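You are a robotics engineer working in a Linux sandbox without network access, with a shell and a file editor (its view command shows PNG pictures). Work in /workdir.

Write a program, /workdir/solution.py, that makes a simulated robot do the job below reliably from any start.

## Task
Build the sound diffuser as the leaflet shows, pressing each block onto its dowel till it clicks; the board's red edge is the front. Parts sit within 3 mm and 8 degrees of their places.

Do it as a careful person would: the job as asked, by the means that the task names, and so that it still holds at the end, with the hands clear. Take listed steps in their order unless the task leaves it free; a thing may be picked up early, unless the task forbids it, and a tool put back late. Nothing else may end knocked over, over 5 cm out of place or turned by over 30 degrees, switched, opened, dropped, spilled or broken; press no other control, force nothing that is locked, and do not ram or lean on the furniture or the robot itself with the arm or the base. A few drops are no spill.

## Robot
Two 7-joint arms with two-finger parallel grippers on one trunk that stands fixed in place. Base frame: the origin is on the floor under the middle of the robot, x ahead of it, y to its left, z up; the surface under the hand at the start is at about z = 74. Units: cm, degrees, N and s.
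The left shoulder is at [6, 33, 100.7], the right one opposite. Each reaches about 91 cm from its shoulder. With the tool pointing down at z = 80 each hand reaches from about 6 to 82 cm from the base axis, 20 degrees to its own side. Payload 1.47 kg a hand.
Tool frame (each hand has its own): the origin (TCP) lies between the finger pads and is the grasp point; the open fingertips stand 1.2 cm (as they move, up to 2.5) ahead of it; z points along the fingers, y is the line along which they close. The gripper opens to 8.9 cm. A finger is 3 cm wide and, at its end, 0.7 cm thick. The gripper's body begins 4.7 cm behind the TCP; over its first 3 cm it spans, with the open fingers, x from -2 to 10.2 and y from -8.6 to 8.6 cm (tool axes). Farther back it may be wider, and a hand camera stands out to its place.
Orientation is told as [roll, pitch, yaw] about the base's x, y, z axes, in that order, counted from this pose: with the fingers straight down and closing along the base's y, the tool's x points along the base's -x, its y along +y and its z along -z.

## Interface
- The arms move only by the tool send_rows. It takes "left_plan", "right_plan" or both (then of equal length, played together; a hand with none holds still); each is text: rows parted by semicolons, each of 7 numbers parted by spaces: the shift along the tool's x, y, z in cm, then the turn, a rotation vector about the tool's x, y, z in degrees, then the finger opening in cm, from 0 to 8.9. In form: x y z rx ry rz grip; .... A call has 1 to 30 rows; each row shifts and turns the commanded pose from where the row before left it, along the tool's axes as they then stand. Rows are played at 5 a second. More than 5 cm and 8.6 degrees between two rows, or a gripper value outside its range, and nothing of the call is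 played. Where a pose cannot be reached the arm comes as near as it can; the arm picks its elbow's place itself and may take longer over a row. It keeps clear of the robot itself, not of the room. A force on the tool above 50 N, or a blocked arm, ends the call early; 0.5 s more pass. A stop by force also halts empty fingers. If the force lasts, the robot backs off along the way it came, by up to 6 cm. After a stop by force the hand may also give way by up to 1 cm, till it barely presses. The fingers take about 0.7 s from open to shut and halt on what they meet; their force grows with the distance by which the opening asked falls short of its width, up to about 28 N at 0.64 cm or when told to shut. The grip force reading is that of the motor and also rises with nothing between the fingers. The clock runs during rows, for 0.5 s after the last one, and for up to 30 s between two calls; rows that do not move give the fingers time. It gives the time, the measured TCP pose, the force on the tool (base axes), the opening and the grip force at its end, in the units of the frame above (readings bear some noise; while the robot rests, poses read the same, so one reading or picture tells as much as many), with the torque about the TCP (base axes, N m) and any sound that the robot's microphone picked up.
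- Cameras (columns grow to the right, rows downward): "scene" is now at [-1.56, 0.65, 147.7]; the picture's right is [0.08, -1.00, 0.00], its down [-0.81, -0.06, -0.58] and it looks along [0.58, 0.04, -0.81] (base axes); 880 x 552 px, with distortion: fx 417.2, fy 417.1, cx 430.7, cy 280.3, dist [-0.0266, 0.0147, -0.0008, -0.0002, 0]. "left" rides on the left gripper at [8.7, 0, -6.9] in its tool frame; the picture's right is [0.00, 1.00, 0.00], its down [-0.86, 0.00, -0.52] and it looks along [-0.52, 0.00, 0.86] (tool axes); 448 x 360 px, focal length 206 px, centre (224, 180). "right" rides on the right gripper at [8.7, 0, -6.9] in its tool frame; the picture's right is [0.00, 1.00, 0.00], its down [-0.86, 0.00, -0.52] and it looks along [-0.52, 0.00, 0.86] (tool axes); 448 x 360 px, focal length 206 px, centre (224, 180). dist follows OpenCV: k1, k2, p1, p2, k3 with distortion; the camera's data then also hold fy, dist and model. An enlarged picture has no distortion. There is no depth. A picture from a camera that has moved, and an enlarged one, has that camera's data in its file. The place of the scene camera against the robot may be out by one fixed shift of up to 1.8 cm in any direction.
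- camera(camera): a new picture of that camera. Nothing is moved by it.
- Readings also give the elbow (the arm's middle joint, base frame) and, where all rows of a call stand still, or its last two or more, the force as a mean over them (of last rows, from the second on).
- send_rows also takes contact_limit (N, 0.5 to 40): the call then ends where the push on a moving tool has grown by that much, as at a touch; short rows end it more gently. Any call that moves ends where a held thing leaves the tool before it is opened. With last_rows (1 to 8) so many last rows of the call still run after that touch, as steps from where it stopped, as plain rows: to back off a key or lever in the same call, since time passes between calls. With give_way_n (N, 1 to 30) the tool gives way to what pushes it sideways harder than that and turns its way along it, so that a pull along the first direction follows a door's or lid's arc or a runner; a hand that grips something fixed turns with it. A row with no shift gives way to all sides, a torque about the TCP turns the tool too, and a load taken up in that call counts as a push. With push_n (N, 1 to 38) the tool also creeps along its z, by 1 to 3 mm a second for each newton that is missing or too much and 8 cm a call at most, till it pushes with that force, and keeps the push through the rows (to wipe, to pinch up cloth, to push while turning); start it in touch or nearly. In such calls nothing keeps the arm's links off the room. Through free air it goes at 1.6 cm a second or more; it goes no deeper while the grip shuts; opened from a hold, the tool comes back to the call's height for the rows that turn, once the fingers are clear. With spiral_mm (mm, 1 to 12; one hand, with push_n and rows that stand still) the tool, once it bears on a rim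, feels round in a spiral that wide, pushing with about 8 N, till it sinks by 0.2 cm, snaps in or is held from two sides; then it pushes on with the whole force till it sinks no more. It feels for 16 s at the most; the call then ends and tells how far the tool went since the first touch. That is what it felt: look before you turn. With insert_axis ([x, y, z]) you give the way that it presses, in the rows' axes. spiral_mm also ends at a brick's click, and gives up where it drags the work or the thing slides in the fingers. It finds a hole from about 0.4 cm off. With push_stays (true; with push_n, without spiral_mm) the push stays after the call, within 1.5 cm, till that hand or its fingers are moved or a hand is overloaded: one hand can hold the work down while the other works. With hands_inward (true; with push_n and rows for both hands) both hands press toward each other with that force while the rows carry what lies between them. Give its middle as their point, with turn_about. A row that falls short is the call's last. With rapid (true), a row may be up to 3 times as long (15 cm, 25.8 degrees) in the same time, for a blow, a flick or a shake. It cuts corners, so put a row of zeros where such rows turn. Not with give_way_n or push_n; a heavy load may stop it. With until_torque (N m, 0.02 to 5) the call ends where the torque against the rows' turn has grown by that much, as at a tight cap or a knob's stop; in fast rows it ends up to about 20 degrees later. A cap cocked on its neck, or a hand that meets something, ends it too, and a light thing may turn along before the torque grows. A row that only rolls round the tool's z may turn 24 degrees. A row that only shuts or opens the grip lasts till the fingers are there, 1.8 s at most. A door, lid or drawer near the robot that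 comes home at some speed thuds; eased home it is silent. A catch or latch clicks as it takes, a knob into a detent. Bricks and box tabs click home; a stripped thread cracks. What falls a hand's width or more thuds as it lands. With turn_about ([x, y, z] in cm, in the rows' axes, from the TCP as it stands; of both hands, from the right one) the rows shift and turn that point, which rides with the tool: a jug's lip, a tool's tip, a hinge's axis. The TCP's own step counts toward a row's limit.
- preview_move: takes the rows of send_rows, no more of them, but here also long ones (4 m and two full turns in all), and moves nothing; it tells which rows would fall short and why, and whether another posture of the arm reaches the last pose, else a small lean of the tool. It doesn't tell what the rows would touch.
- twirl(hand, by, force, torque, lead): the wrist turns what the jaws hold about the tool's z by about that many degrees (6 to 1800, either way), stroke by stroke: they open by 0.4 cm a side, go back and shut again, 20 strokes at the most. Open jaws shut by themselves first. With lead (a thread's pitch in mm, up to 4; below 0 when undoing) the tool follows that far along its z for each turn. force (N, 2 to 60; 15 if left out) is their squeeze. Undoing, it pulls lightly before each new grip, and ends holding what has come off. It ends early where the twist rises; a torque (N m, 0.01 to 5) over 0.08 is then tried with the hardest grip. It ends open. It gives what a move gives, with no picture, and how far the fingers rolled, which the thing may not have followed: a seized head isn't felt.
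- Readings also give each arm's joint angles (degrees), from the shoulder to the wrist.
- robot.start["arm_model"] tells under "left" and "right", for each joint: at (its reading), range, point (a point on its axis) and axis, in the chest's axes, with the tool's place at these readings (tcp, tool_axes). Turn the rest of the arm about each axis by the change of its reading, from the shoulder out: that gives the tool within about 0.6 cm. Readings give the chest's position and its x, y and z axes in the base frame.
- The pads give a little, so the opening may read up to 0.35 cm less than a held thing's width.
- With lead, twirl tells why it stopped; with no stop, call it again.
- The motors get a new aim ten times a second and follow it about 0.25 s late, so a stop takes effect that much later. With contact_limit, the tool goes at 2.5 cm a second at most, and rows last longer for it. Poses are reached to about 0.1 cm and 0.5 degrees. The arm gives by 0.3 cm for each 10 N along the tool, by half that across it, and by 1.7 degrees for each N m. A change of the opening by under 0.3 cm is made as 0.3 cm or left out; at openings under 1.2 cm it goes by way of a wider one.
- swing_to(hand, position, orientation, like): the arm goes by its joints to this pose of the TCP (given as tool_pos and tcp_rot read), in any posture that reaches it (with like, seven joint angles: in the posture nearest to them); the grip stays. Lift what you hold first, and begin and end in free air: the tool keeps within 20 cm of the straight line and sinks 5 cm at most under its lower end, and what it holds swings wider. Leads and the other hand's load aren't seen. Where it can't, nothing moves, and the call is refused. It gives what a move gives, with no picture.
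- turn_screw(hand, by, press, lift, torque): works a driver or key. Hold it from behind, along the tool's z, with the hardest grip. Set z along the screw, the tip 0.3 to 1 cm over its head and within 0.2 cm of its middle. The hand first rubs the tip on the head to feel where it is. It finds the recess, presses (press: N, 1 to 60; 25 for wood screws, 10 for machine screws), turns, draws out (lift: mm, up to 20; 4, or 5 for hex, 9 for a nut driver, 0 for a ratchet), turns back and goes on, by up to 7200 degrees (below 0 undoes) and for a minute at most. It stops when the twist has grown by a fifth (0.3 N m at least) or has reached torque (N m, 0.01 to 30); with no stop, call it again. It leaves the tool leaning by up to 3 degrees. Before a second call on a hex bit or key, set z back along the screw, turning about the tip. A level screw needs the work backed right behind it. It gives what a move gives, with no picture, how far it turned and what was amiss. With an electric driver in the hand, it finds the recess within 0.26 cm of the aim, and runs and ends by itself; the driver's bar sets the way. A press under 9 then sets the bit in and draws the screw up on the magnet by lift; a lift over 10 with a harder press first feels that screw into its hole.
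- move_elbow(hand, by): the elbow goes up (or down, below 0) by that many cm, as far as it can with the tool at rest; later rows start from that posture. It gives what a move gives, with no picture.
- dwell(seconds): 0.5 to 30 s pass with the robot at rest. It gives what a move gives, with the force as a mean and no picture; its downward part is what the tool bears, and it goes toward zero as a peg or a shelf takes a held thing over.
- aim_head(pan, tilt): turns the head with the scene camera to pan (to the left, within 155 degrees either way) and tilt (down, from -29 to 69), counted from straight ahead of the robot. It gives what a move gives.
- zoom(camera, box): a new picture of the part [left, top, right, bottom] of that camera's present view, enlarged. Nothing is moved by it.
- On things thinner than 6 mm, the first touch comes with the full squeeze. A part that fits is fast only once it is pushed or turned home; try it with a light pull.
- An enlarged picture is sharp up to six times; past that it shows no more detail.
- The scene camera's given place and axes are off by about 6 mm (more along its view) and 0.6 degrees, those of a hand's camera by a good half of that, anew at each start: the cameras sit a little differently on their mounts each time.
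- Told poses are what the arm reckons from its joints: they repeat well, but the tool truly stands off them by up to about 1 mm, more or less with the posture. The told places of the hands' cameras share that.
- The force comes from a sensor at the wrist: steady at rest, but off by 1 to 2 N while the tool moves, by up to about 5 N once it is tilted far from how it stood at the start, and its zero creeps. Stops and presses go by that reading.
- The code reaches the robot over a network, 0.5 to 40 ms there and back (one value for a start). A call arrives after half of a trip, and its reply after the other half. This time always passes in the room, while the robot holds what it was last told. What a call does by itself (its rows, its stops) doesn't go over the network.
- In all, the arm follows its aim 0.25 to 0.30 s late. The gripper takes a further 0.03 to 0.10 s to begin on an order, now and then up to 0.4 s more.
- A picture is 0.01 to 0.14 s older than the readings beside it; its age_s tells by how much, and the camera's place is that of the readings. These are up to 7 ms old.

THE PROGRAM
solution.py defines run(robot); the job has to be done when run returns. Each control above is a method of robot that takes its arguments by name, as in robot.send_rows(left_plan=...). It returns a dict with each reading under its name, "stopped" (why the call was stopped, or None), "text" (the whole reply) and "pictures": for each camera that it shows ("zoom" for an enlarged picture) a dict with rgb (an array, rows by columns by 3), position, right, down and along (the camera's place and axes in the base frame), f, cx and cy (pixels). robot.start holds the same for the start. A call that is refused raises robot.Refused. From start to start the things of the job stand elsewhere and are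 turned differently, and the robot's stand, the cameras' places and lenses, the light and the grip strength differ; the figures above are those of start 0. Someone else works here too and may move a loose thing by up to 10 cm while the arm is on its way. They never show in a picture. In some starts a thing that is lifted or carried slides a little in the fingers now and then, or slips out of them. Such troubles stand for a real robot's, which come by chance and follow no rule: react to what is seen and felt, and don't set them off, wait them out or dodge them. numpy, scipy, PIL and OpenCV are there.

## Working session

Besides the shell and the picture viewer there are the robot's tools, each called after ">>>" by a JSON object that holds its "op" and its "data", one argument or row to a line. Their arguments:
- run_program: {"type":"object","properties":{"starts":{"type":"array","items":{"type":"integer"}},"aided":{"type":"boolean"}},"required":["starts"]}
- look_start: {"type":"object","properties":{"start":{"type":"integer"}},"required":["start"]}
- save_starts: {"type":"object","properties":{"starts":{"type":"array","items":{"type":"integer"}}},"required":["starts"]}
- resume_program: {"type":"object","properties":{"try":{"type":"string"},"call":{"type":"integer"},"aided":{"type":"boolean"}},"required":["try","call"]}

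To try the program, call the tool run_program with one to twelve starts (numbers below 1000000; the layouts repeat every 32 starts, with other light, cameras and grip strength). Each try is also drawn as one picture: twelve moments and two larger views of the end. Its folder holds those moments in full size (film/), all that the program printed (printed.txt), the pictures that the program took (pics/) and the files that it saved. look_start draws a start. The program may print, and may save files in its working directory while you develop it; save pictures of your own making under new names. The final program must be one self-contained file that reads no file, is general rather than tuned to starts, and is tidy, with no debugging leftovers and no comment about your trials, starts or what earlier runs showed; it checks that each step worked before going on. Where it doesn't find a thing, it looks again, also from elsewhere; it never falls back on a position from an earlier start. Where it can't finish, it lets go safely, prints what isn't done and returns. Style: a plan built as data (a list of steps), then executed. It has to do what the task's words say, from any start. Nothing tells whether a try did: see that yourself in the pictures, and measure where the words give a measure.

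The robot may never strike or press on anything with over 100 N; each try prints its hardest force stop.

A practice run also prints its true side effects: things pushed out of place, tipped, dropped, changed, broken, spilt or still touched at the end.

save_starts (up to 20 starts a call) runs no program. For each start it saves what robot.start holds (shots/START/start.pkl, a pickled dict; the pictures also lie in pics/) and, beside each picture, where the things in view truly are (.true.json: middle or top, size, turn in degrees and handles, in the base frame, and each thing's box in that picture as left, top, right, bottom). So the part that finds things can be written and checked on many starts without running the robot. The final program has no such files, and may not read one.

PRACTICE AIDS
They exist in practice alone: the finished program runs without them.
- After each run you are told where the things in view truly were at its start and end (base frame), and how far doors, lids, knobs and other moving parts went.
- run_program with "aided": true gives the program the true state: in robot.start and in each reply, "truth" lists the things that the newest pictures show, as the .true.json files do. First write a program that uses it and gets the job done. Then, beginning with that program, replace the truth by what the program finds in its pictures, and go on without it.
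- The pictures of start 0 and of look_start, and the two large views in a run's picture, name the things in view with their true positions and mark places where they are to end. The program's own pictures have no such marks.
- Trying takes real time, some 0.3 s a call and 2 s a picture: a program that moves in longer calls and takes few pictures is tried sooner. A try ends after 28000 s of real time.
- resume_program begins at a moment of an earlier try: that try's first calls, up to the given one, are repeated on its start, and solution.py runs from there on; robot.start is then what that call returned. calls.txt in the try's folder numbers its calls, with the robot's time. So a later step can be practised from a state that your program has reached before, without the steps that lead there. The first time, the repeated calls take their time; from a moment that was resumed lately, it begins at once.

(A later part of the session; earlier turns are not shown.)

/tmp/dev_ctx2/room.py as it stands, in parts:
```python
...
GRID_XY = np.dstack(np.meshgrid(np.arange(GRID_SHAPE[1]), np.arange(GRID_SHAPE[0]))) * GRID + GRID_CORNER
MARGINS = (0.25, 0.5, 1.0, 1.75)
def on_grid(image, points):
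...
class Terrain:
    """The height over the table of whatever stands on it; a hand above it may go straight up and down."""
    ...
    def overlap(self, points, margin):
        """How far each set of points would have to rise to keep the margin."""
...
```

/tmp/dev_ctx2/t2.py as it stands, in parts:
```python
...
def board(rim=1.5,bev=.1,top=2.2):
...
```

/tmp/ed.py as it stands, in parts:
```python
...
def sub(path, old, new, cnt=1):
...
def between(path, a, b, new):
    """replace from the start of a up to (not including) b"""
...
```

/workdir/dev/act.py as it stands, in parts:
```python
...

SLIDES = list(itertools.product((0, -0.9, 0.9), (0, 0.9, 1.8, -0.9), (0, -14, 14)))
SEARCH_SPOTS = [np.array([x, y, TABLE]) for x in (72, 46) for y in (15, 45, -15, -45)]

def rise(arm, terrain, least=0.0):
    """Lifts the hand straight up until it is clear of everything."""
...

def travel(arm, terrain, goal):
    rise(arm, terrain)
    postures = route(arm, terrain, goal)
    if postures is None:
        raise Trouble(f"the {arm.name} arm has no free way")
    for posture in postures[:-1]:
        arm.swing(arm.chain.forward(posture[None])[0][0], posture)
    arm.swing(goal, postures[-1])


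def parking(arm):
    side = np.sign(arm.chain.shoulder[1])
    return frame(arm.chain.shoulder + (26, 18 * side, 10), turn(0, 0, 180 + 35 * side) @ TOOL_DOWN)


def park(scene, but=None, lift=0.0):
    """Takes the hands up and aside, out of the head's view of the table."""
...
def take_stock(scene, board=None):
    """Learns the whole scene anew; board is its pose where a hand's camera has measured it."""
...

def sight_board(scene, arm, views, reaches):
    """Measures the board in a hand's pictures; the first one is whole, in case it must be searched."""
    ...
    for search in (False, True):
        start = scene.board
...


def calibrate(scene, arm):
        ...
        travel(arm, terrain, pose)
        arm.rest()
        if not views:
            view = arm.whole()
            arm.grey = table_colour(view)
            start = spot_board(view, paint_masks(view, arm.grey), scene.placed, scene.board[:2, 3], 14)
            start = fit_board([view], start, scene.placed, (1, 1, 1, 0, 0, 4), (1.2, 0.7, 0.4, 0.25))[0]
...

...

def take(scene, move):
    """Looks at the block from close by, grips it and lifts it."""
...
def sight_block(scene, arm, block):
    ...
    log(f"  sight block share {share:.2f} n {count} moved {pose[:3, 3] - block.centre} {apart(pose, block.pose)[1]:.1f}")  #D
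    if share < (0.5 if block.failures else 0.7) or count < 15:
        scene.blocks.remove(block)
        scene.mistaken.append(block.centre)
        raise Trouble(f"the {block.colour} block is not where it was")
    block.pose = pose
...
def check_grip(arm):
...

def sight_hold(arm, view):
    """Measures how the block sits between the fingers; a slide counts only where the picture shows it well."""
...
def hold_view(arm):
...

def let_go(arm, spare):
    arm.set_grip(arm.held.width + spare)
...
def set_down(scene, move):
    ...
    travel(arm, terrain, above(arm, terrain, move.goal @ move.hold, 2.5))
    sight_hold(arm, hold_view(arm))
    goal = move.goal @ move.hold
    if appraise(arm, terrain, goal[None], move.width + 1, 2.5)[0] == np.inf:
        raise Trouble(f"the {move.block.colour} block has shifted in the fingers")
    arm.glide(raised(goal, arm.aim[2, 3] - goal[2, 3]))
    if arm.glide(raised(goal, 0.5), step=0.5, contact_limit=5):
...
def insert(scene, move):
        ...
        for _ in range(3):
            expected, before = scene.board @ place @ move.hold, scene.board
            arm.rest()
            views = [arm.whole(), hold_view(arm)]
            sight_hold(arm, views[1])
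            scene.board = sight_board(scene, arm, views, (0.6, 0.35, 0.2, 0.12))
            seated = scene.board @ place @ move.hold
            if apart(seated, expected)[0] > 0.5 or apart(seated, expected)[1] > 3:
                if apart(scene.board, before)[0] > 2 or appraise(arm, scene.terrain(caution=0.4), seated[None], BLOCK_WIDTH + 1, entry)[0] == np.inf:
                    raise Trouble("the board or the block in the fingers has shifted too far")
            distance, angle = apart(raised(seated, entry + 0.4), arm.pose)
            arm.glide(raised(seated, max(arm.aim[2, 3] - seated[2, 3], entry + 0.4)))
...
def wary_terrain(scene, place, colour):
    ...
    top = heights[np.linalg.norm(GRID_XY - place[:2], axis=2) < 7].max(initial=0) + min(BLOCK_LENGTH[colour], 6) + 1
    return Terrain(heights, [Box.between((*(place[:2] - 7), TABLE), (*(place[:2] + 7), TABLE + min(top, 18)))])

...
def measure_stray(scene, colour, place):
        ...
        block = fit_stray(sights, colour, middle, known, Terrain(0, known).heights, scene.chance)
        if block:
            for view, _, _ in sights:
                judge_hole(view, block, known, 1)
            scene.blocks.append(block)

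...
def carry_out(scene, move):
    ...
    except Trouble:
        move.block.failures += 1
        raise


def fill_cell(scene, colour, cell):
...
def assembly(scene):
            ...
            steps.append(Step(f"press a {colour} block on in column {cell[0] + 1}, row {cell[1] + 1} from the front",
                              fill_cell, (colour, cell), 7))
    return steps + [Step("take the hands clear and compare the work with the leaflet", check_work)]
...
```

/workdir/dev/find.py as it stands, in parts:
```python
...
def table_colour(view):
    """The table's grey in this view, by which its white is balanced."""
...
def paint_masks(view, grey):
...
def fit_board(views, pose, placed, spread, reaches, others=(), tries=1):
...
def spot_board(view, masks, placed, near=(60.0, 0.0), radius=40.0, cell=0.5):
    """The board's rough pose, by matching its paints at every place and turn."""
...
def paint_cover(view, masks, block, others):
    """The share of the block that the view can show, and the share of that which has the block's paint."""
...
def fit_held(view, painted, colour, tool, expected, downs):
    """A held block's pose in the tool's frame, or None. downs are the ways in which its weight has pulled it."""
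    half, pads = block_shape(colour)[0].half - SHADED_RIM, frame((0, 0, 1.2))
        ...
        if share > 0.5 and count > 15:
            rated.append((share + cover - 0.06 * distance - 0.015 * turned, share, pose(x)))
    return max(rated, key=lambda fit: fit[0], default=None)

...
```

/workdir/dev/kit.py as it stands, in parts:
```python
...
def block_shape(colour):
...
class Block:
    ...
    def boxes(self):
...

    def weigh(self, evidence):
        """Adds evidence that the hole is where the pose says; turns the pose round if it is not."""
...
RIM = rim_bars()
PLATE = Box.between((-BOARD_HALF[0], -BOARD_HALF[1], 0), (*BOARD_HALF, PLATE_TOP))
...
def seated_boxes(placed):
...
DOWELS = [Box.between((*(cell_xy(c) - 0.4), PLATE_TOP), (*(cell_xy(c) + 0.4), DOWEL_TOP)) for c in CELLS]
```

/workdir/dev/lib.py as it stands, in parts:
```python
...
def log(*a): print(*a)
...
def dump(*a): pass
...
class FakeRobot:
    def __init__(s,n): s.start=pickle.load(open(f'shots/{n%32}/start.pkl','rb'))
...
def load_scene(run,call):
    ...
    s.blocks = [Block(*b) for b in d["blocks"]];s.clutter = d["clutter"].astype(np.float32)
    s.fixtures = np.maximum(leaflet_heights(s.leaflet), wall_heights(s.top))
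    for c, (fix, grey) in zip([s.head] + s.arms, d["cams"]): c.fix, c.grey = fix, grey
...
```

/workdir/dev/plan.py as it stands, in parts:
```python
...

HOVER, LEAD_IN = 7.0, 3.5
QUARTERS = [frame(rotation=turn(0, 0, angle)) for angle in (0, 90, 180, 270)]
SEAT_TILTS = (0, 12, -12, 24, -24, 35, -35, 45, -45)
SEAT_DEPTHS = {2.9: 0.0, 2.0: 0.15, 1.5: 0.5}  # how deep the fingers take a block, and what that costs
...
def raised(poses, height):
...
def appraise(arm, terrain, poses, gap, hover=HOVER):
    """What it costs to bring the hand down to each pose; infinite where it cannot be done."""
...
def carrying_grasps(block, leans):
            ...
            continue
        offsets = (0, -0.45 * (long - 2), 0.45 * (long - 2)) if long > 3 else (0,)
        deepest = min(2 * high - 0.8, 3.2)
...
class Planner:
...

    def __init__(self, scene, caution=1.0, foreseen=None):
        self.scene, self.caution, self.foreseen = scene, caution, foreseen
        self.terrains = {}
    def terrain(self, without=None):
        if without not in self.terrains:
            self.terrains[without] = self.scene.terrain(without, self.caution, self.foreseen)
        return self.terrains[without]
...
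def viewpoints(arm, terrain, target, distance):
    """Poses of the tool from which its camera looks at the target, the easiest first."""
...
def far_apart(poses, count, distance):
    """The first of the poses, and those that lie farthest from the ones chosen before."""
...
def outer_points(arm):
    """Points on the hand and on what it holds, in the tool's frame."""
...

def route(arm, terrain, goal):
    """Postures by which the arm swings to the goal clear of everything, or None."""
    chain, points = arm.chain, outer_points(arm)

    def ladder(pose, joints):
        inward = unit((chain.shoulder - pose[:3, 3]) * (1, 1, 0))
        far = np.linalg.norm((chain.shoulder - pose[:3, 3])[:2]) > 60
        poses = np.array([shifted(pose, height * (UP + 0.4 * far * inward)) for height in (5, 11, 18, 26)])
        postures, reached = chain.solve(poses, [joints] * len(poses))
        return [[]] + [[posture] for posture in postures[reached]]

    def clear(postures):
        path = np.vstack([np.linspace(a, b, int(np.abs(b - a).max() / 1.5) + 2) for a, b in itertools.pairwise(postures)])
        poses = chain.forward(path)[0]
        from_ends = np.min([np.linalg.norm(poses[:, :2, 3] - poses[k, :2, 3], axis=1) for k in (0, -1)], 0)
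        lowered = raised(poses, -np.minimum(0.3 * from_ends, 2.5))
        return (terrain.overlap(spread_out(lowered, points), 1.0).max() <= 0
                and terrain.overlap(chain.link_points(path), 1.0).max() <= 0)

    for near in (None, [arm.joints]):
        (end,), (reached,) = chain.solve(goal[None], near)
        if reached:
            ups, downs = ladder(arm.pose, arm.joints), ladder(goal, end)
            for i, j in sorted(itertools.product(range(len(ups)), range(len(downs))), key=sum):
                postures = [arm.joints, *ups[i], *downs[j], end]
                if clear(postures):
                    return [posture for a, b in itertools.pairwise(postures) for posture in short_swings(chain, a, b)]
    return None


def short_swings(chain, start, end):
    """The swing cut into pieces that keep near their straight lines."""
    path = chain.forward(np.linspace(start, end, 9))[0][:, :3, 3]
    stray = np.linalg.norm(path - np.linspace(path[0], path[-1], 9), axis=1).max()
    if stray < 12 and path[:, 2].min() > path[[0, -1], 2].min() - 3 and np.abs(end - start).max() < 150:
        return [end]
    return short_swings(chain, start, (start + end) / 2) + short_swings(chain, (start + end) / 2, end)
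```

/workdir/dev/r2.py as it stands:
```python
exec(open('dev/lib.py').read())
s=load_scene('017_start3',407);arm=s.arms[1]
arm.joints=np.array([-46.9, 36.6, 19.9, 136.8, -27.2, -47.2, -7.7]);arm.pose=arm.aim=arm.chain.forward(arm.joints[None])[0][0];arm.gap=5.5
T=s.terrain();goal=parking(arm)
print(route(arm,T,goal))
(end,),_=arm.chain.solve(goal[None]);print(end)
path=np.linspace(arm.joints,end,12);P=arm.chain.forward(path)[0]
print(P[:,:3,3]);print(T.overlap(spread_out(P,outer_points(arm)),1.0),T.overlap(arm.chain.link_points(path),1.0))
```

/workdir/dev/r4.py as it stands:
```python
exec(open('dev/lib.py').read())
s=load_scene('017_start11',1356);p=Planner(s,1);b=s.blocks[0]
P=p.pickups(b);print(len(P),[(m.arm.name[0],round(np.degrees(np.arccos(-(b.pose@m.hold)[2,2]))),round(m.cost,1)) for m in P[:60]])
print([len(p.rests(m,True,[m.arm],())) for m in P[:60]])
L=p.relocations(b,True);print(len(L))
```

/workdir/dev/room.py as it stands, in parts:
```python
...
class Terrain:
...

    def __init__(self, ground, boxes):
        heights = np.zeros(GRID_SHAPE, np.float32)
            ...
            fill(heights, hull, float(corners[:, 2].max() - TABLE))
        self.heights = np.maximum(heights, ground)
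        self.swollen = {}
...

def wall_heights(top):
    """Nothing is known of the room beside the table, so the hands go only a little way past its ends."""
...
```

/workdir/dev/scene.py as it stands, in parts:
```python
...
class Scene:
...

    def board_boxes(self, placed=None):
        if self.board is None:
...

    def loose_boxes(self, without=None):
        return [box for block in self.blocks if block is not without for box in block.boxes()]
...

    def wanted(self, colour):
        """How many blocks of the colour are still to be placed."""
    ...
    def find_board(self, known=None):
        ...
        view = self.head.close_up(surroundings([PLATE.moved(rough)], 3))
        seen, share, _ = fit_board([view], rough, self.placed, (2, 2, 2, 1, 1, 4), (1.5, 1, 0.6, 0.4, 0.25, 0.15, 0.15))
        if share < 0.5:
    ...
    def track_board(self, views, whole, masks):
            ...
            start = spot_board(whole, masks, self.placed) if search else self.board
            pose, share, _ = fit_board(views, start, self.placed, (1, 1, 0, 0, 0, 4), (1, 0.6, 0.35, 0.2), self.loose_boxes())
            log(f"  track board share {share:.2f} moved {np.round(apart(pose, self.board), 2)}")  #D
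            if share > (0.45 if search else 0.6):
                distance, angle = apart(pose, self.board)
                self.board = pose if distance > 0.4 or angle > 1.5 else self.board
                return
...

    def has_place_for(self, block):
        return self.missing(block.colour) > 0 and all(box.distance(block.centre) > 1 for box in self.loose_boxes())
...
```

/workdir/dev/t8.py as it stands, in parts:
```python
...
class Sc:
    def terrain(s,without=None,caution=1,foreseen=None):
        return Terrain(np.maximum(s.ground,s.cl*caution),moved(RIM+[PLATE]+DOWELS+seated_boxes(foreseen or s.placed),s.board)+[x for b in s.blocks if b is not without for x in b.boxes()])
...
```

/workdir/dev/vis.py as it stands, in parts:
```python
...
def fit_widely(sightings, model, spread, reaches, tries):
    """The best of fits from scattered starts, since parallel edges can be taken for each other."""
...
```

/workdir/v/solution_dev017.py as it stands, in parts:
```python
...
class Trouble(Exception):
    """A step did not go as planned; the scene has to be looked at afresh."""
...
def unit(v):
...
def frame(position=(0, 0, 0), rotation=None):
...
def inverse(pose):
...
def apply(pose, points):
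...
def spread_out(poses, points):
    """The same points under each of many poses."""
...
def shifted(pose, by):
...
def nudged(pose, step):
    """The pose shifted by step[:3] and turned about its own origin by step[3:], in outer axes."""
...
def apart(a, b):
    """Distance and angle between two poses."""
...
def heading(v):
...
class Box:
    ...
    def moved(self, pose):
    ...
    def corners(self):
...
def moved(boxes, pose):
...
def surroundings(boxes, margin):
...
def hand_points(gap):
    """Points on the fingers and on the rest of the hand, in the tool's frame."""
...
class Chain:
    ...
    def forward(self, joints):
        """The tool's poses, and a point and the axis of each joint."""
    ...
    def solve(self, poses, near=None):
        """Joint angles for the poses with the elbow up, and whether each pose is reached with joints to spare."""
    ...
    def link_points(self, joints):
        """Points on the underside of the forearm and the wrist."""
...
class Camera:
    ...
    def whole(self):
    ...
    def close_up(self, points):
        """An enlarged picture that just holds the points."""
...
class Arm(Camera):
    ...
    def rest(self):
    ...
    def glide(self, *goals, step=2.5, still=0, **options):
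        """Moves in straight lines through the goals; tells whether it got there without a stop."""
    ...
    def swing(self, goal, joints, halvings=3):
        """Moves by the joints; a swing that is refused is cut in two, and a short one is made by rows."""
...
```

View /workdir/v/m.png

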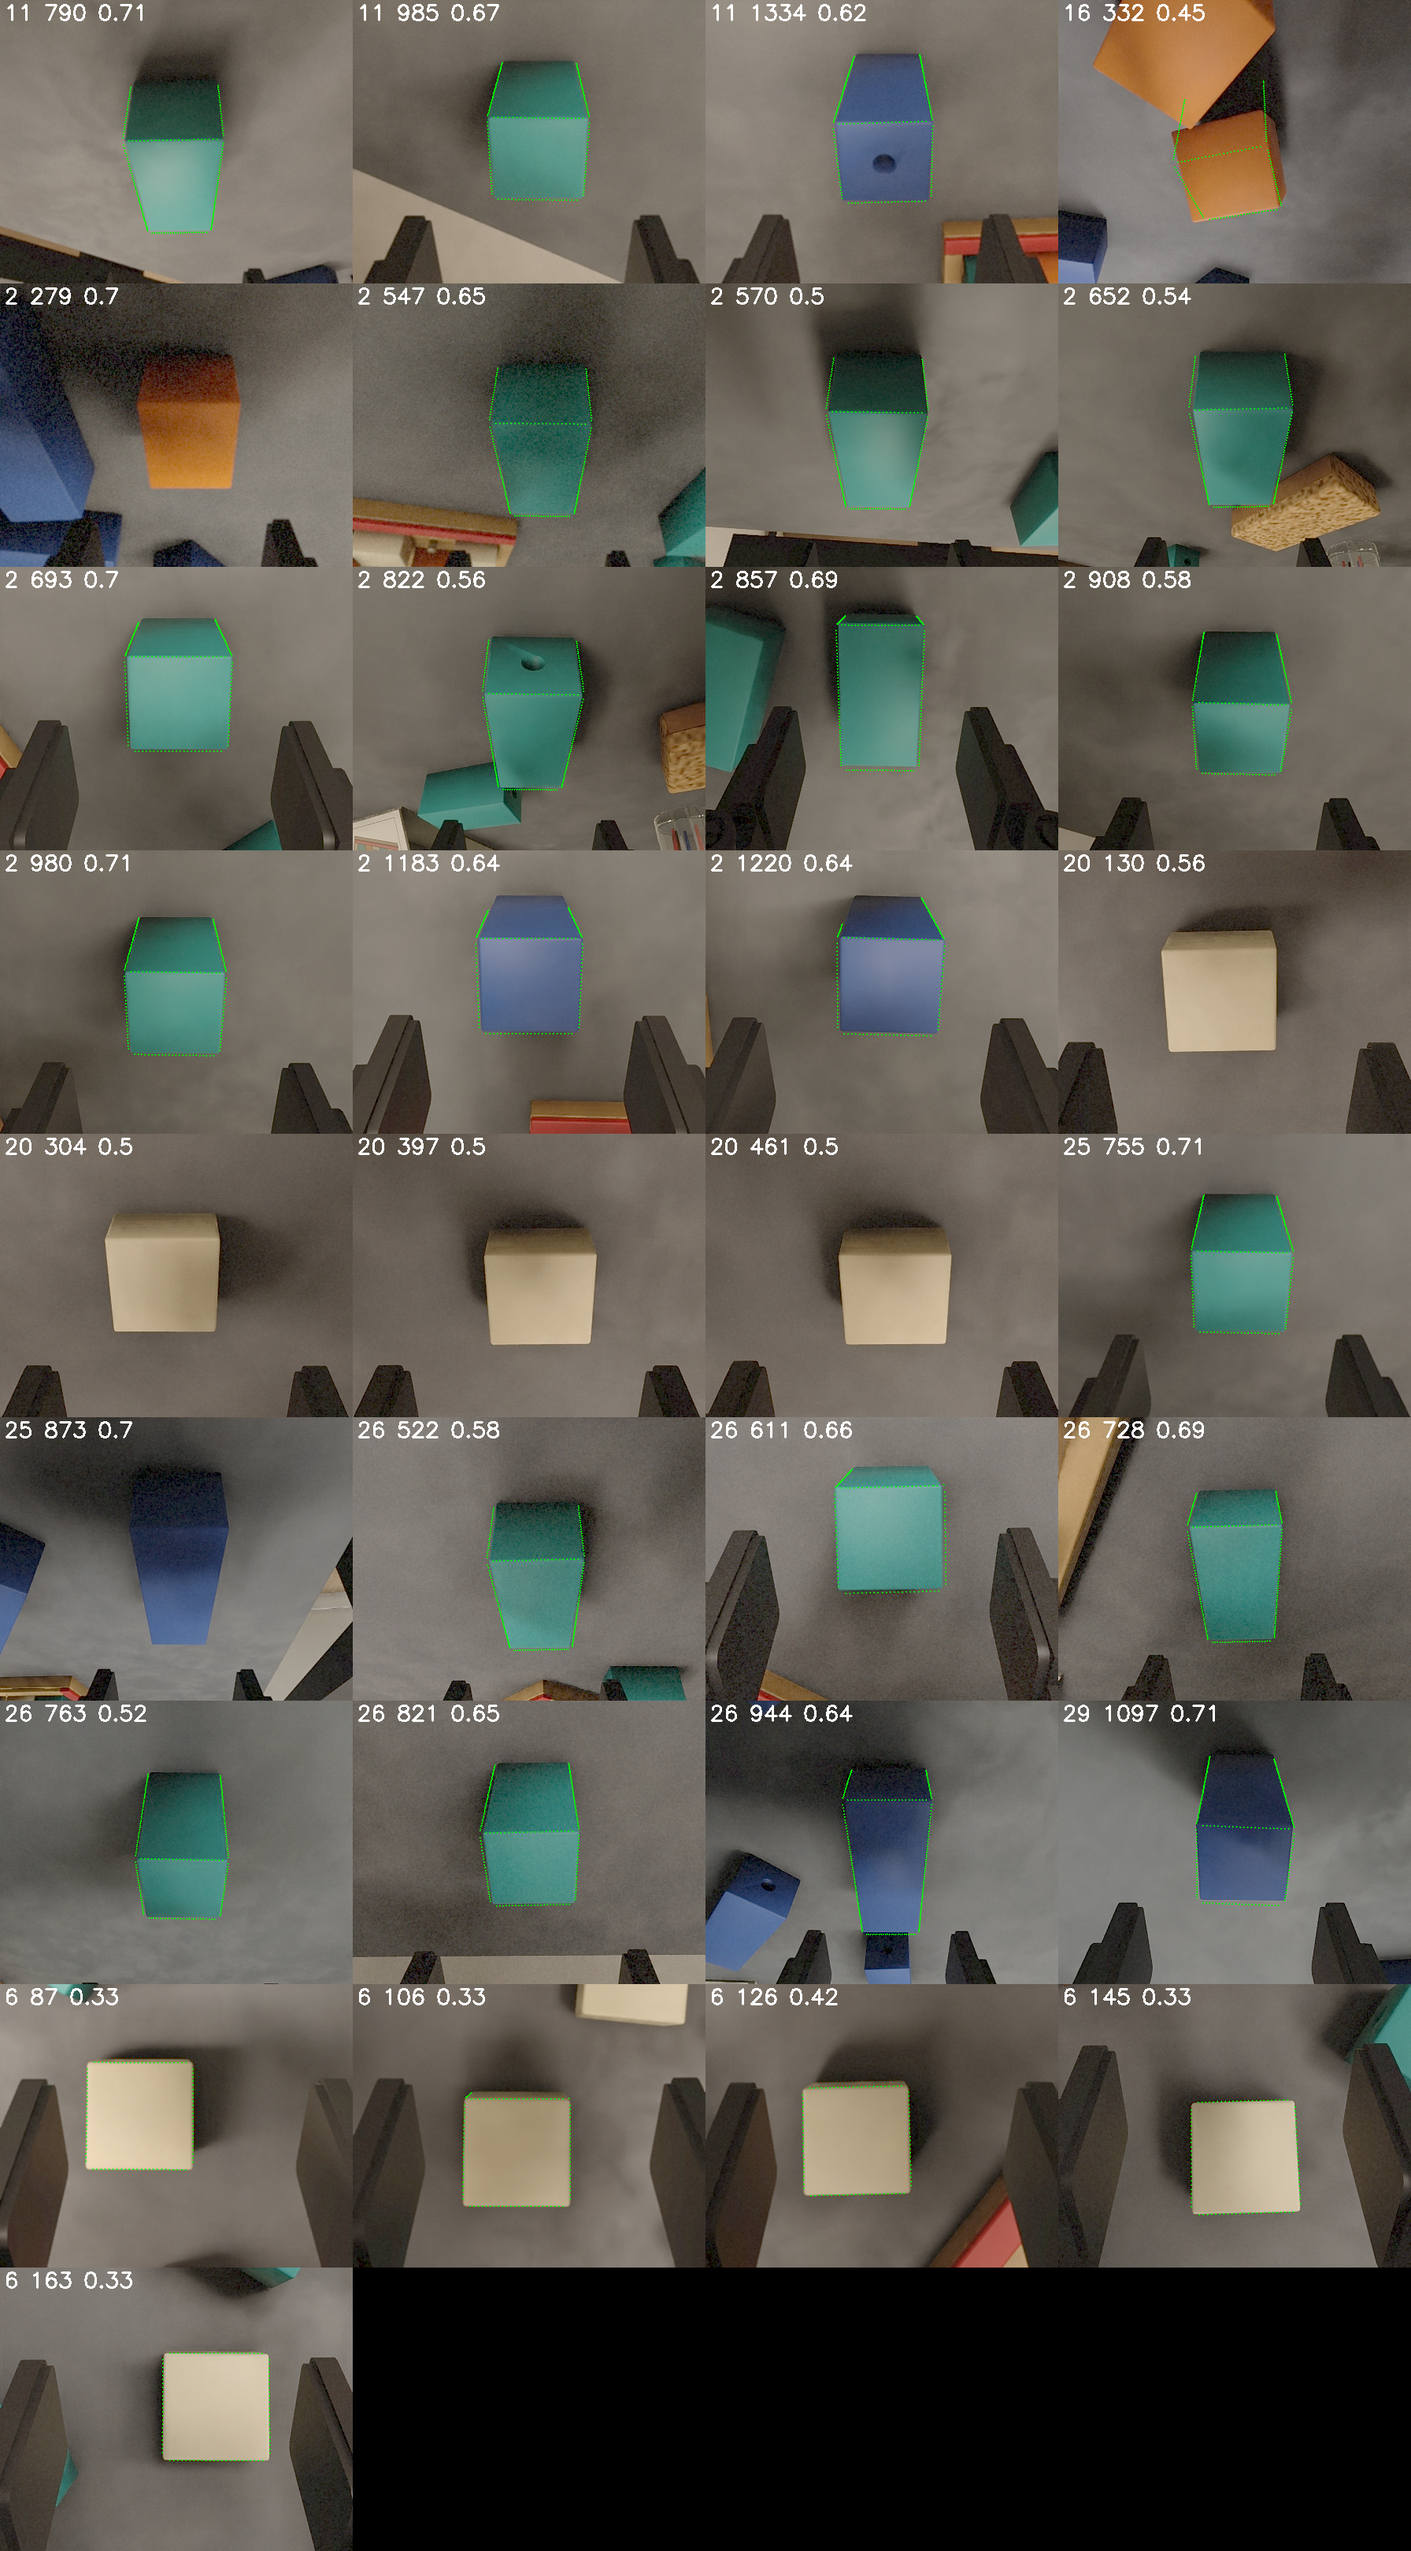

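```bash
cd /workdir; python - <<'EOF'
exec(open('dev/ed.py').read())
# --- held block
sub('find.py','rated.append((share + cover - 0.06 * distance - 0.015 * turned, share, pose(x)))\n    return max(rated, key=lambda fit: fit[0], default=None)',
 'rated.append((share + cover - 0.06 * distance - 0.025 * turned, pose(x)))\n    return max(rated, key=lambda fit: fit[0])[1] if rated else expected')
sub('find.py','''"""A held block's pose in the tool's frame, or None. downs are the ways in which its weight has pulled it."""''',
 '''"""A held block's pose in the tool's frame; downs are the ways in which its weight has pulled it there."""''')
sub('act.py','SLIDES = list(itertools.product((0, -0.9, 0.9), (0, 0.9, 1.8, -0.9), (0, -14, 14)))\n','')
between('act.py','def sight_hold(','def let_go','''def sight_hold(arm):
    """Measures how the block sits between the fingers, and gives back the picture."""
    check_grip(arm)
    move, colour = arm.held, arm.held.block.colour
    expected = inverse(move.hold)
    view = arm.close_up(surroundings(moved(block_shape(colour), arm.pose @ expected), 2))
    now, then = (-tool[2, :3] * (1, 0, 1) for tool in (arm.pose, move.block.pose @ move.hold))
    downs = unit(np.array([now] if now @ then > 0.94 else [now, now + then, then]))
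    held = fit_held(view, paint_masks(view, arm.grey)[colour], colour, arm.pose, expected, downs)
    dump("hold", colour, arm.name, arm.pose, arm.gap, expected, held, downs)  #D
    log(f"  sight hold share {float(held is not expected)} n 0 moved {held[:3, 3] - expected[:3, 3]} {Rotation.from_matrix(held[:3, :3] @ expected[:3, :3].T).as_rotvec(degrees=True)} down {downs[0]}")  #D
    move.hold, move.block.pose = inverse(held), arm.pose @ held
    return view


def check_room(arm, terrain, goal):
    """Makes sure that the hand still fits in where the latest measures send it."""
    points = apply(goal, np.vstack(hand_points(round(arm.gap, 1))))
    if terrain.overlap(points, 0) > 0.1 or not arm.chain.solve(goal[None], [arm.joints])[1][0]:
        raise Trouble(f"the {arm.held.block.colour} block has shifted too far in the fingers")


''')
sub('act.py','''    sight_hold(arm, hold_view(arm))
    goal = move.goal @ move.hold
    if appraise(arm, terrain, goal[None], move.width + 1, 2.5)[0] == np.inf:
        raise Trouble(f"the {move.block.colour} block has shifted in the fingers")
''','''    sight_hold(arm)
    goal = move.goal @ move.hold
    check_room(arm, terrain, goal)
''')
sub('act.py','''            expected, before = scene.board @ place @ move.hold, scene.board
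            arm.rest()
            views = [arm.whole(), hold_view(arm)]
            sight_hold(arm, views[1])
            scene.board = sight_board(scene, arm, views, (0.6, 0.35, 0.2, 0.12))
            seated = scene.board @ place @ move.hold
            if apart(seated, expected)[0] > 0.5 or apart(seated, expected)[1] > 3:
                if apart(scene.board, before)[0] > 2 or appraise(arm, scene.terrain(caution=0.4), seated[None], BLOCK_WIDTH + 1, entry)[0] == np.inf:
                    raise Trouble("the board or the block in the fingers has shifted too far")
''','''            arm.rest()
            sight_board(scene, arm, [arm.whole(), sight_hold(arm)])
            seated = scene.board @ place @ move.hold
            check_room(arm, scene.terrain(caution=0.3), seated)
''')
sub('act.py','sight_hold(arm, hold_view(arm))','sight_hold(arm)')
between('act.py','def sight_board(','def take(','''def sight_board(scene, arm, views):
    """Measures the board in a hand's pictures; the first one is whole, in case it must be searched."""
    others, before = scene.loose_boxes() + arm.held.block.boxes(), scene.board
    for search in (False, True):
        start = before
        if search:
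            start = spot_board(views[0], paint_masks(views[0], arm.grey), scene.placed, before[:2, 3], 14)
        pose, share, count = fit_board(views, start, scene.placed, (1, 1, 0.1, 0.1, 0.1, 3), (0.6, 0.35, 0.2, 0.12),
                                       others, 16 if search else 1)
        log(f"  sight board share {share:.2f} n {count} moved {(inverse(scene.board) @ pose)[:3, 3]} {apart(pose, scene.board)[1]:.2f}")  #D
        if share > (0.45 if search else 0.52) and count > 40:
            if apart(pose, before)[0] > 2:
                raise Trouble("the board has been moved")
            scene.board = pose
            return
    raise Trouble("the hand's camera does not find the board")


def calibrate(scene, arm):
    """Finds how the hand's camera sits, from views of the board taken from several sides."""
    park(scene, but=arm)
    terrain = scene.terrain()
    chosen = far_apart(viewpoints(arm, terrain, scene.board[:3, 3] + 2 * UP, 25), 5, lambda a, b: apart(a, b)[1])
    if not chosen:
        raise Trouble(f"the {arm.name} hand has no view of the board")
    arm.fix, views = np.eye(4), []
    for pose in sorted(chosen, key=lambda pose: arm.chain.solve(pose[None])[0][0, 6]):
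        travel(arm, terrain, pose)
        arm.rest()
        if not views:
            view = arm.whole()
            arm.grey = table_colour(view)
            start = spot_board(view, paint_masks(view, arm.grey), scene.placed, scene.board[:2, 3], 14)
        views.append(arm.close_up(surroundings([PLATE.moved(start)], 2)))

    def model(x):
        return [(view.told @ nudged(frame(), x[:6]), nudged(start, x[6:])) for view in views]

    sightings = [(view, RIM + seated_boxes(scene.placed), [PLATE.moved(start)] + scene.loose_boxes()) for view in views]
    x, share, _ = fit_widely(sightings, model, (0.4, 0.4, 0.8, 0.4, 0.4, 0.4, 1.2, 1.2, 0.12, 0.1, 0.1, 2),
                             (1.2, 0.9, 0.6, 0.4, 0.25, 0.15, 0.12), 30)
    log(f"calib {arm.name} {x[:6]} board {nudged(start, x[6:])[:3, 3]} yaw {heading(nudged(start, x[6:])[:3, 0]):.2f} share {share:.2f}")  #D
    if share < 0.55:
        raise Trouble(f"the {arm.name} hand's views of the board do not agree")
    arm.fix = nudged(frame(), x[:6])
    take_stock(scene, nudged(start, x[6:]))


''')
sub('act.py','''    if share < (0.5 if block.failures else 0.7) or count < 15:
        scene.blocks.remove(block)
        scene.mistaken.append(block.centre)
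''','''    painted = paint_cover(view, paint_masks(view, arm.grey), Block(block.colour, pose), others)[1]
    if share < (0.45 if painted > 0.85 or block.failures else 0.7) or count < 15:
        scene.distrust(block)
''')
sub('scene.py','''    def has_place_for(''','''    def distrust(self, block):
        """Forgets a block; what lies at its place has to be measured by a hand's camera."""
        self.blocks.remove(block)
        self.mistaken.append(block.centre)

    def has_place_for(''')
sub('act.py','''        move.block.failures += 1
''','''        move.block.failures += 1
        if move.block.failures % 3 == 0 and move.block in scene.blocks:
            scene.distrust(move.block)
''')
sub('scene.py','(1.5, 1, 0.6, 0.4, 0.25, 0.15, 0.15))','(1.5, 1, 0.6, 0.4, 0.25, 0.15, 0.15), tries=12)')
sub('scene.py','(1, 0.6, 0.35, 0.2), self.loose_boxes())','(1, 0.6, 0.35, 0.2),\n                                       self.loose_boxes(), 12 if search else 1)')
sub('scene.py','distance > 0.4 or angle > 1.5','distance > 0.6 or angle > 2')
# --- settle strays
sub('kit.py','''    def weigh(''','''    def settle(self):
        """Puts the pose exactly flat on the table."""
        self.pose = nudged(self.pose, np.array([0, 0, 0, *np.degrees(np.cross(self.up, UP))]))
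        self.pose[2, 3] += TABLE - self.boxes()[0].corners()[:, 2].min()

    def weigh(''')
sub('act.py','''        if block:
            for view''','''        if block:
            if not block.perched:
                block.settle()
            for view''')
# --- planner
sub('plan.py','if long > 3 else (0,)','if long > 3 else (0, -0.8, 0.8)')
sub('plan.py','''caution=1.0, foreseen=None):
        self.scene, self.caution, self.foreseen = scene, caution, foreseen''','''caution):
        self.scene, self.caution = scene, caution''')
sub('plan.py','self.scene.terrain(without, self.caution, self.foreseen)','self.scene.terrain(without, self.caution)')
between('scene.py','    def board_boxes(','    def loose_boxes','''    def board_boxes(self):
        return [] if self.board is None else moved([PLATE] + RIM + seated_boxes(self.placed), self.board)

''')
between('scene.py','    def terrain(','    def wanted','''    def terrain(self, without=None, caution=1.0, more=()):
        """With less caution, unknown things count as lower."""
        dowels = [] if self.board is None else moved(DOWELS, self.board)
        return Terrain(np.maximum(self.fixtures, caution * self.clutter),
                       self.board_boxes() + dowels + self.loose_boxes(without) + list(more), self.top)

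''')
sub('room.py','def __init__(self, ground, boxes):','def __init__(self, ground, boxes, top=None):')
sub('room.py','self.heights = np.maximum(heights, ground)','self.heights, self.top = np.maximum(heights, ground), top')
sub('act.py','return Terrain(heights, [Box.between((*(place[:2] - 7), TABLE), (*(place[:2] + 7), TABLE + min(top, 18)))])','return scene.terrain(more=[Box.between((*(place[:2] - 7), TABLE), (*(place[:2] + 7), TABLE + min(top, 18)))])')
between('room.py','def wall_heights',None,'''def keep_out_heights(top):
    """The robot's own trunk, and the unknown room from a little way past the table's ends."""
    x, y = np.moveaxis(GRID_XY, 2, 0)
    ends = y[(top > 0) & (x < 80)]
    walls = (y > max(ends.max() + 12, 64)) | (y < min(ends.min() - 12, -64))
    return (150 * walls + 36 * ((x < 15) & (np.abs(y) < 24))).astype(np.float32)


''')
for f in ('scene.py','dbg.py','lib.py'): sub(f,'wall_heights','keep_out_heights')
between('plan.py','def route(','def short_swings','''def route(arm, terrain, goal):
    """Postures by which the arm swings to the goal clear of everything, or None. A load stays over the table."""
    chain, points = arm.chain, outer_points(arm)

    def ladder(pose, joints):
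        inward = (chain.shoulder - pose[:3, 3]) * (1, 1, 0)
        shifts = [height * (UP + 0.4 * unit(inward) * (np.linalg.norm(inward) > 60)) for height in (5, 11, 18, 26)]
        shifts += [12 * UP + length * unit((TABLE_MIDDLE - pose[:3, 3]) * (1, 1, 0)) for length in (10, 20)]
        postures, reached = chain.solve(np.array([shifted(pose, by) for by in shifts]), [joints] * len(shifts))
        return [[]] + [[posture] for posture in postures[reached]]

    def price(postures):
        path = np.vstack([np.linspace(a, b, int(np.abs(b - a).max() / 1.5) + 2) for a, b in itertools.pairwise(postures)])
        poses = chain.forward(path)[0]
        from_ends = np.min([np.linalg.norm(poses[:, :2, 3] - poses[k, :2, 3], axis=1) for k in (0, -1)], 0)
        lowered = raised(poses, -np.minimum(0.3 * from_ends, 2.5))
        if max(terrain.overlap(parts, 1.0).max() for parts in (spread_out(lowered, points), chain.link_points(path))) > 0:
            return np.inf
        inside = on_grid(terrain.top, poses[:, :3, 3]) if arm.held else np.zeros(1)
        return max(0, min(inside[0], inside[-1], 7) - inside.min() - 1)

    best, found = np.inf, []
    for near in (None, [arm.joints]):
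        (end,), (reached,) = chain.solve(goal[None], near)
        ups, downs = (ladder(arm.pose, arm.joints), ladder(goal, end)) if reached else ([], [])
        for i, j in sorted(itertools.product(range(len(ups)), range(len(downs))), key=sum):
            postures = [arm.joints, *ups[i], *downs[j], end]
            cost = price(postures) + 0.3 * (i + j) if best > 0.3 * (i + j) else np.inf
            if cost < best:
                best, found = cost, postures
        if found:
            return [posture for a, b in itertools.pairwise(found) for posture in short_swings(chain, a, b)]
    return None


''')
sub('plan.py','HOVER, LEAD_IN = 7.0, 3.5\n','HOVER, LEAD_IN = 7.0, 3.5\nTABLE_MIDDLE = np.array([55.0, 0.0, TABLE])\n')
between('act.py','def travel(','def parking','''def withdraw(arm, terrain):
    """Draws the hand, turned as it is, to the open space in front of its shoulder."""
    home = frame(arm.chain.shoulder + (42, 0, 0), arm.aim[:3, :3])
    line = np.linspace(arm.aim, home, 30)
    height = np.clip(terrain.overlap(spread_out(line, outer_points(arm)), MARGINS[-1]).max(), 0, 15)
    arm.glide(raised(arm.aim, height), raised(home, height), contact_limit=10)


def travel(arm, terrain, goal):
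    rise(arm, terrain)
    postures = route(arm, terrain, goal)
    if postures is None:
        withdraw(arm, terrain)
        postures = route(arm, terrain, goal)
        log("   !! withdrew", postures is not None)  #D
    if postures is None:
        raise Trouble(f"the {arm.name} arm has no free way")
    for posture in postures[:-1]:
        arm.swing(arm.chain.forward(posture[None])[0][0], posture)
    arm.swing(goal, postures[-1])


''')
sub('act.py','fill_cell, (colour, cell), 7))','fill_cell, (colour, cell), 10))')
EOF
cat dev/t8.py; python dev/r4.py | cut -c1-300; python dev/r2.py | head -3
```

```text
import pickle,time,os,sys
for f in ('head','geo','vis','kit','find','arm','room','plan'): exec(open(f'dev/{f}.py').read())
np.set_printoptions(precision=1,suppress=True,linewidth=150)
def note_reply(*a):pass
class R: pass
PAT={(i,3-j):{'t':'teal','c':'cream','b':'blue','o':'orange'}[c] for j,r in enumerate('tcbot ob.cb botbc ctcot'.split()) for i,c in enumerate(r) if c!='.'}
class Sc:
    def terrain(s,without=None,caution=1,foreseen=None):
        return Terrain(np.maximum(s.ground,s.cl*caution),moved(RIM+[PLATE]+DOWELS+seated_boxes(foreseen or s.placed),s.board)+[x for b in s.blocks if b is not without for x in b.boxes()])
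def tilt(p): return np.degrees(np.arccos(min(1,-p[2,2])))*np.sign(p[2,0]+1e-6)
for n in map(int,sys.argv[1:]):
    L=pickle.load(open(f'v/lay{n}.pkl','rb'));r=R();r.start=pickle.load(open(f'shots/{n}/start.pkl','rb'))
    s=Sc();s.arms=[Arm(r,'left'),Arm(r,'right')];s.board=L['board'];s.top=L['top'];s.cl=L['cl'];s.placed={};s.chance=np.random.default_rng(0)
    s.ground=np.maximum(leaflet_heights(Box(*L['leaf'])),wall_heights(s.top));s.blocks=[Block(c,p) for c,p in L['blocks']]
    for b in s.blocks:
        t=min(L['truth'],key=lambda t:np.linalg.norm(b.centre-t['centre']))
        if abs(b.pose[2,2])<.7 and np.linalg.norm(b.centre-t['centre'])<2 and np.cos(np.radians(heading(b.pose[:3,2])-t['yaw']))<0:b.weigh(-1)
    out=[];t0=time.time()
    for colour in BLOCK_LENGTH:
        for cell in sorted([c for c in PAT if PAT[c]==colour],key=lambda c:-(s.board@seat(c,colour))[0,3]):
            o=''
            for k in range(6):
                m=Planner(s).next_move(colour,cell)
                if not m: o+='~';m=Planner(s,.4).next_move(colour,cell)
                if not m: o+='#';m=Planner(s).clearing(colour,cell)
                if not m: o+='FAIL';break
                o+='%s%s%.0f/%.0f '%(m.arm.name[0],'I' if m.cell else 'S' if m.goal[2,2]>.9 else 'L',tilt(m.block.pose@m.approach),tilt(m.goal@m.hold))
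                if m.cell: s.blocks.remove(m.block);break
                m.block.pose=m.goal
            s.placed[cell]=colour;out.append(colour[0]+':'+o)
    print(n,'%.0fs'%(time.time()-t0),'|'.join(out))
368 [('l', 16, np.float64(0.7)), ('r', 1, np.float64(0.7)), ('r', 1, np.float64(0.7)), ('r', 1, np.float64(0.7)), ('l', 1, np.float64(0.7)), ('l', 1, np.float64(0.8)), ('l', 14, np.float64(0.8)), ('l', 1, np.float64(0.8)), ('l', 30, np.float64(0.8)), ('r', 31, np.float64(0.8)), ('r', 1, np.float64(0
[0, 0, 0, 0, 0, 0, 0, 0, 0, 0, 0, 0, 0, 0, 0, 0, 4, 0, 0, 0, 0, 0, 0, 0, 0, 0, 0, 0, 10, 0, 0, 0, 0, 0, 0, 0, 0, 0, 0, 0, 0, 0, 10, 0, 0, 0, 0, 0, 0, 0, 0, 0, 0, 0, 0, 0, 4, 0, 4, 0]
22
[array([-36.87,   6.74,  13.34, 116.12, -12.21,  30.15,   3.77]), array([-26.83, -23.12,   6.78,  95.45,   2.79, 107.51,  15.24]), array([-34.69, -30.65,   0.  , 122.24,   0.  ,  88.41,   0.31])]
[-34.69 -30.65   0.   122.24   0.    88.41   0.31]
[[ 61.33 -49.06  83.39]
```

```bash
cd /workdir && ls && ls dev && wc -l dev/*.py
```

```text
dev
m.py
pics
runs
shots
solution.py
st.py
start0
v
act.py
arm.py
base.py
build.py
c1.py
c2.py
dbg.py
e1.py
e2.py
e3.py
e4.py
e5.py
e6.py
e7.py
ed.py
find.py
g.py
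geo.py
h1.py
h2.py
h3.py
h4.py
h5.py
h6.py
h7.py
head.py
kin0.py
kit.py
lib.py
mont.py
plan.py
r1.py
r2.py
r3.py
r4.py
r5.py
r6.py
room.py
scene.py
st2.py
sum.py
t1.py
t2.py
t3.py
t4.py
t5.py
t6.py
t7.py
t8.py
t9.py
vis.py
x1.py
   523 dev/act.py
   229 dev/arm.py
    51 dev/base.py
    30 dev/build.py
    32 dev/c1.py
    13 dev/c2.py
    99 dev/dbg.py
    27 dev/e1.py
    16 dev/e2.py
    44 dev/e3.py
    38 dev/e4.py
    33 dev/e5.py
    19 dev/e6.py
    29 dev/e7.py
    10 dev/ed.py
   359 dev/find.py
    19 dev/g.py
   109 dev/geo.py
    11 dev/h1.py
    14 dev/h2.py
    22 dev/h3.py
    16 dev/h4.py
    20 dev/h5.py
    10 dev/h6.py
    13 dev/h7.py
    29 dev/head.py
    41 dev/kin0.py
    88 dev/kit.py
    58 dev/lib.py
    10 dev/mont.py
   332 dev/plan.py
    12 dev/r1.py
     8 dev/r2.py
    10 dev/r3.py
     5 dev/r4.py
     7 dev/r5.py
    21 dev/r6.py
   100 dev/room.py
   166 dev/scene.py
    22 dev/st2.py
    20 dev/sum.py
    17 dev/t1.py
    37 dev/t2.py
    22 dev/t3.py
    24 dev/t4.py
    39 dev/t5.py
    13 dev/t6.py
    28 dev/t7.py
    31 dev/t8.py
     8 dev/t9.py
   184 dev/vis.py
    24 dev/x1.py
  3142 total
```

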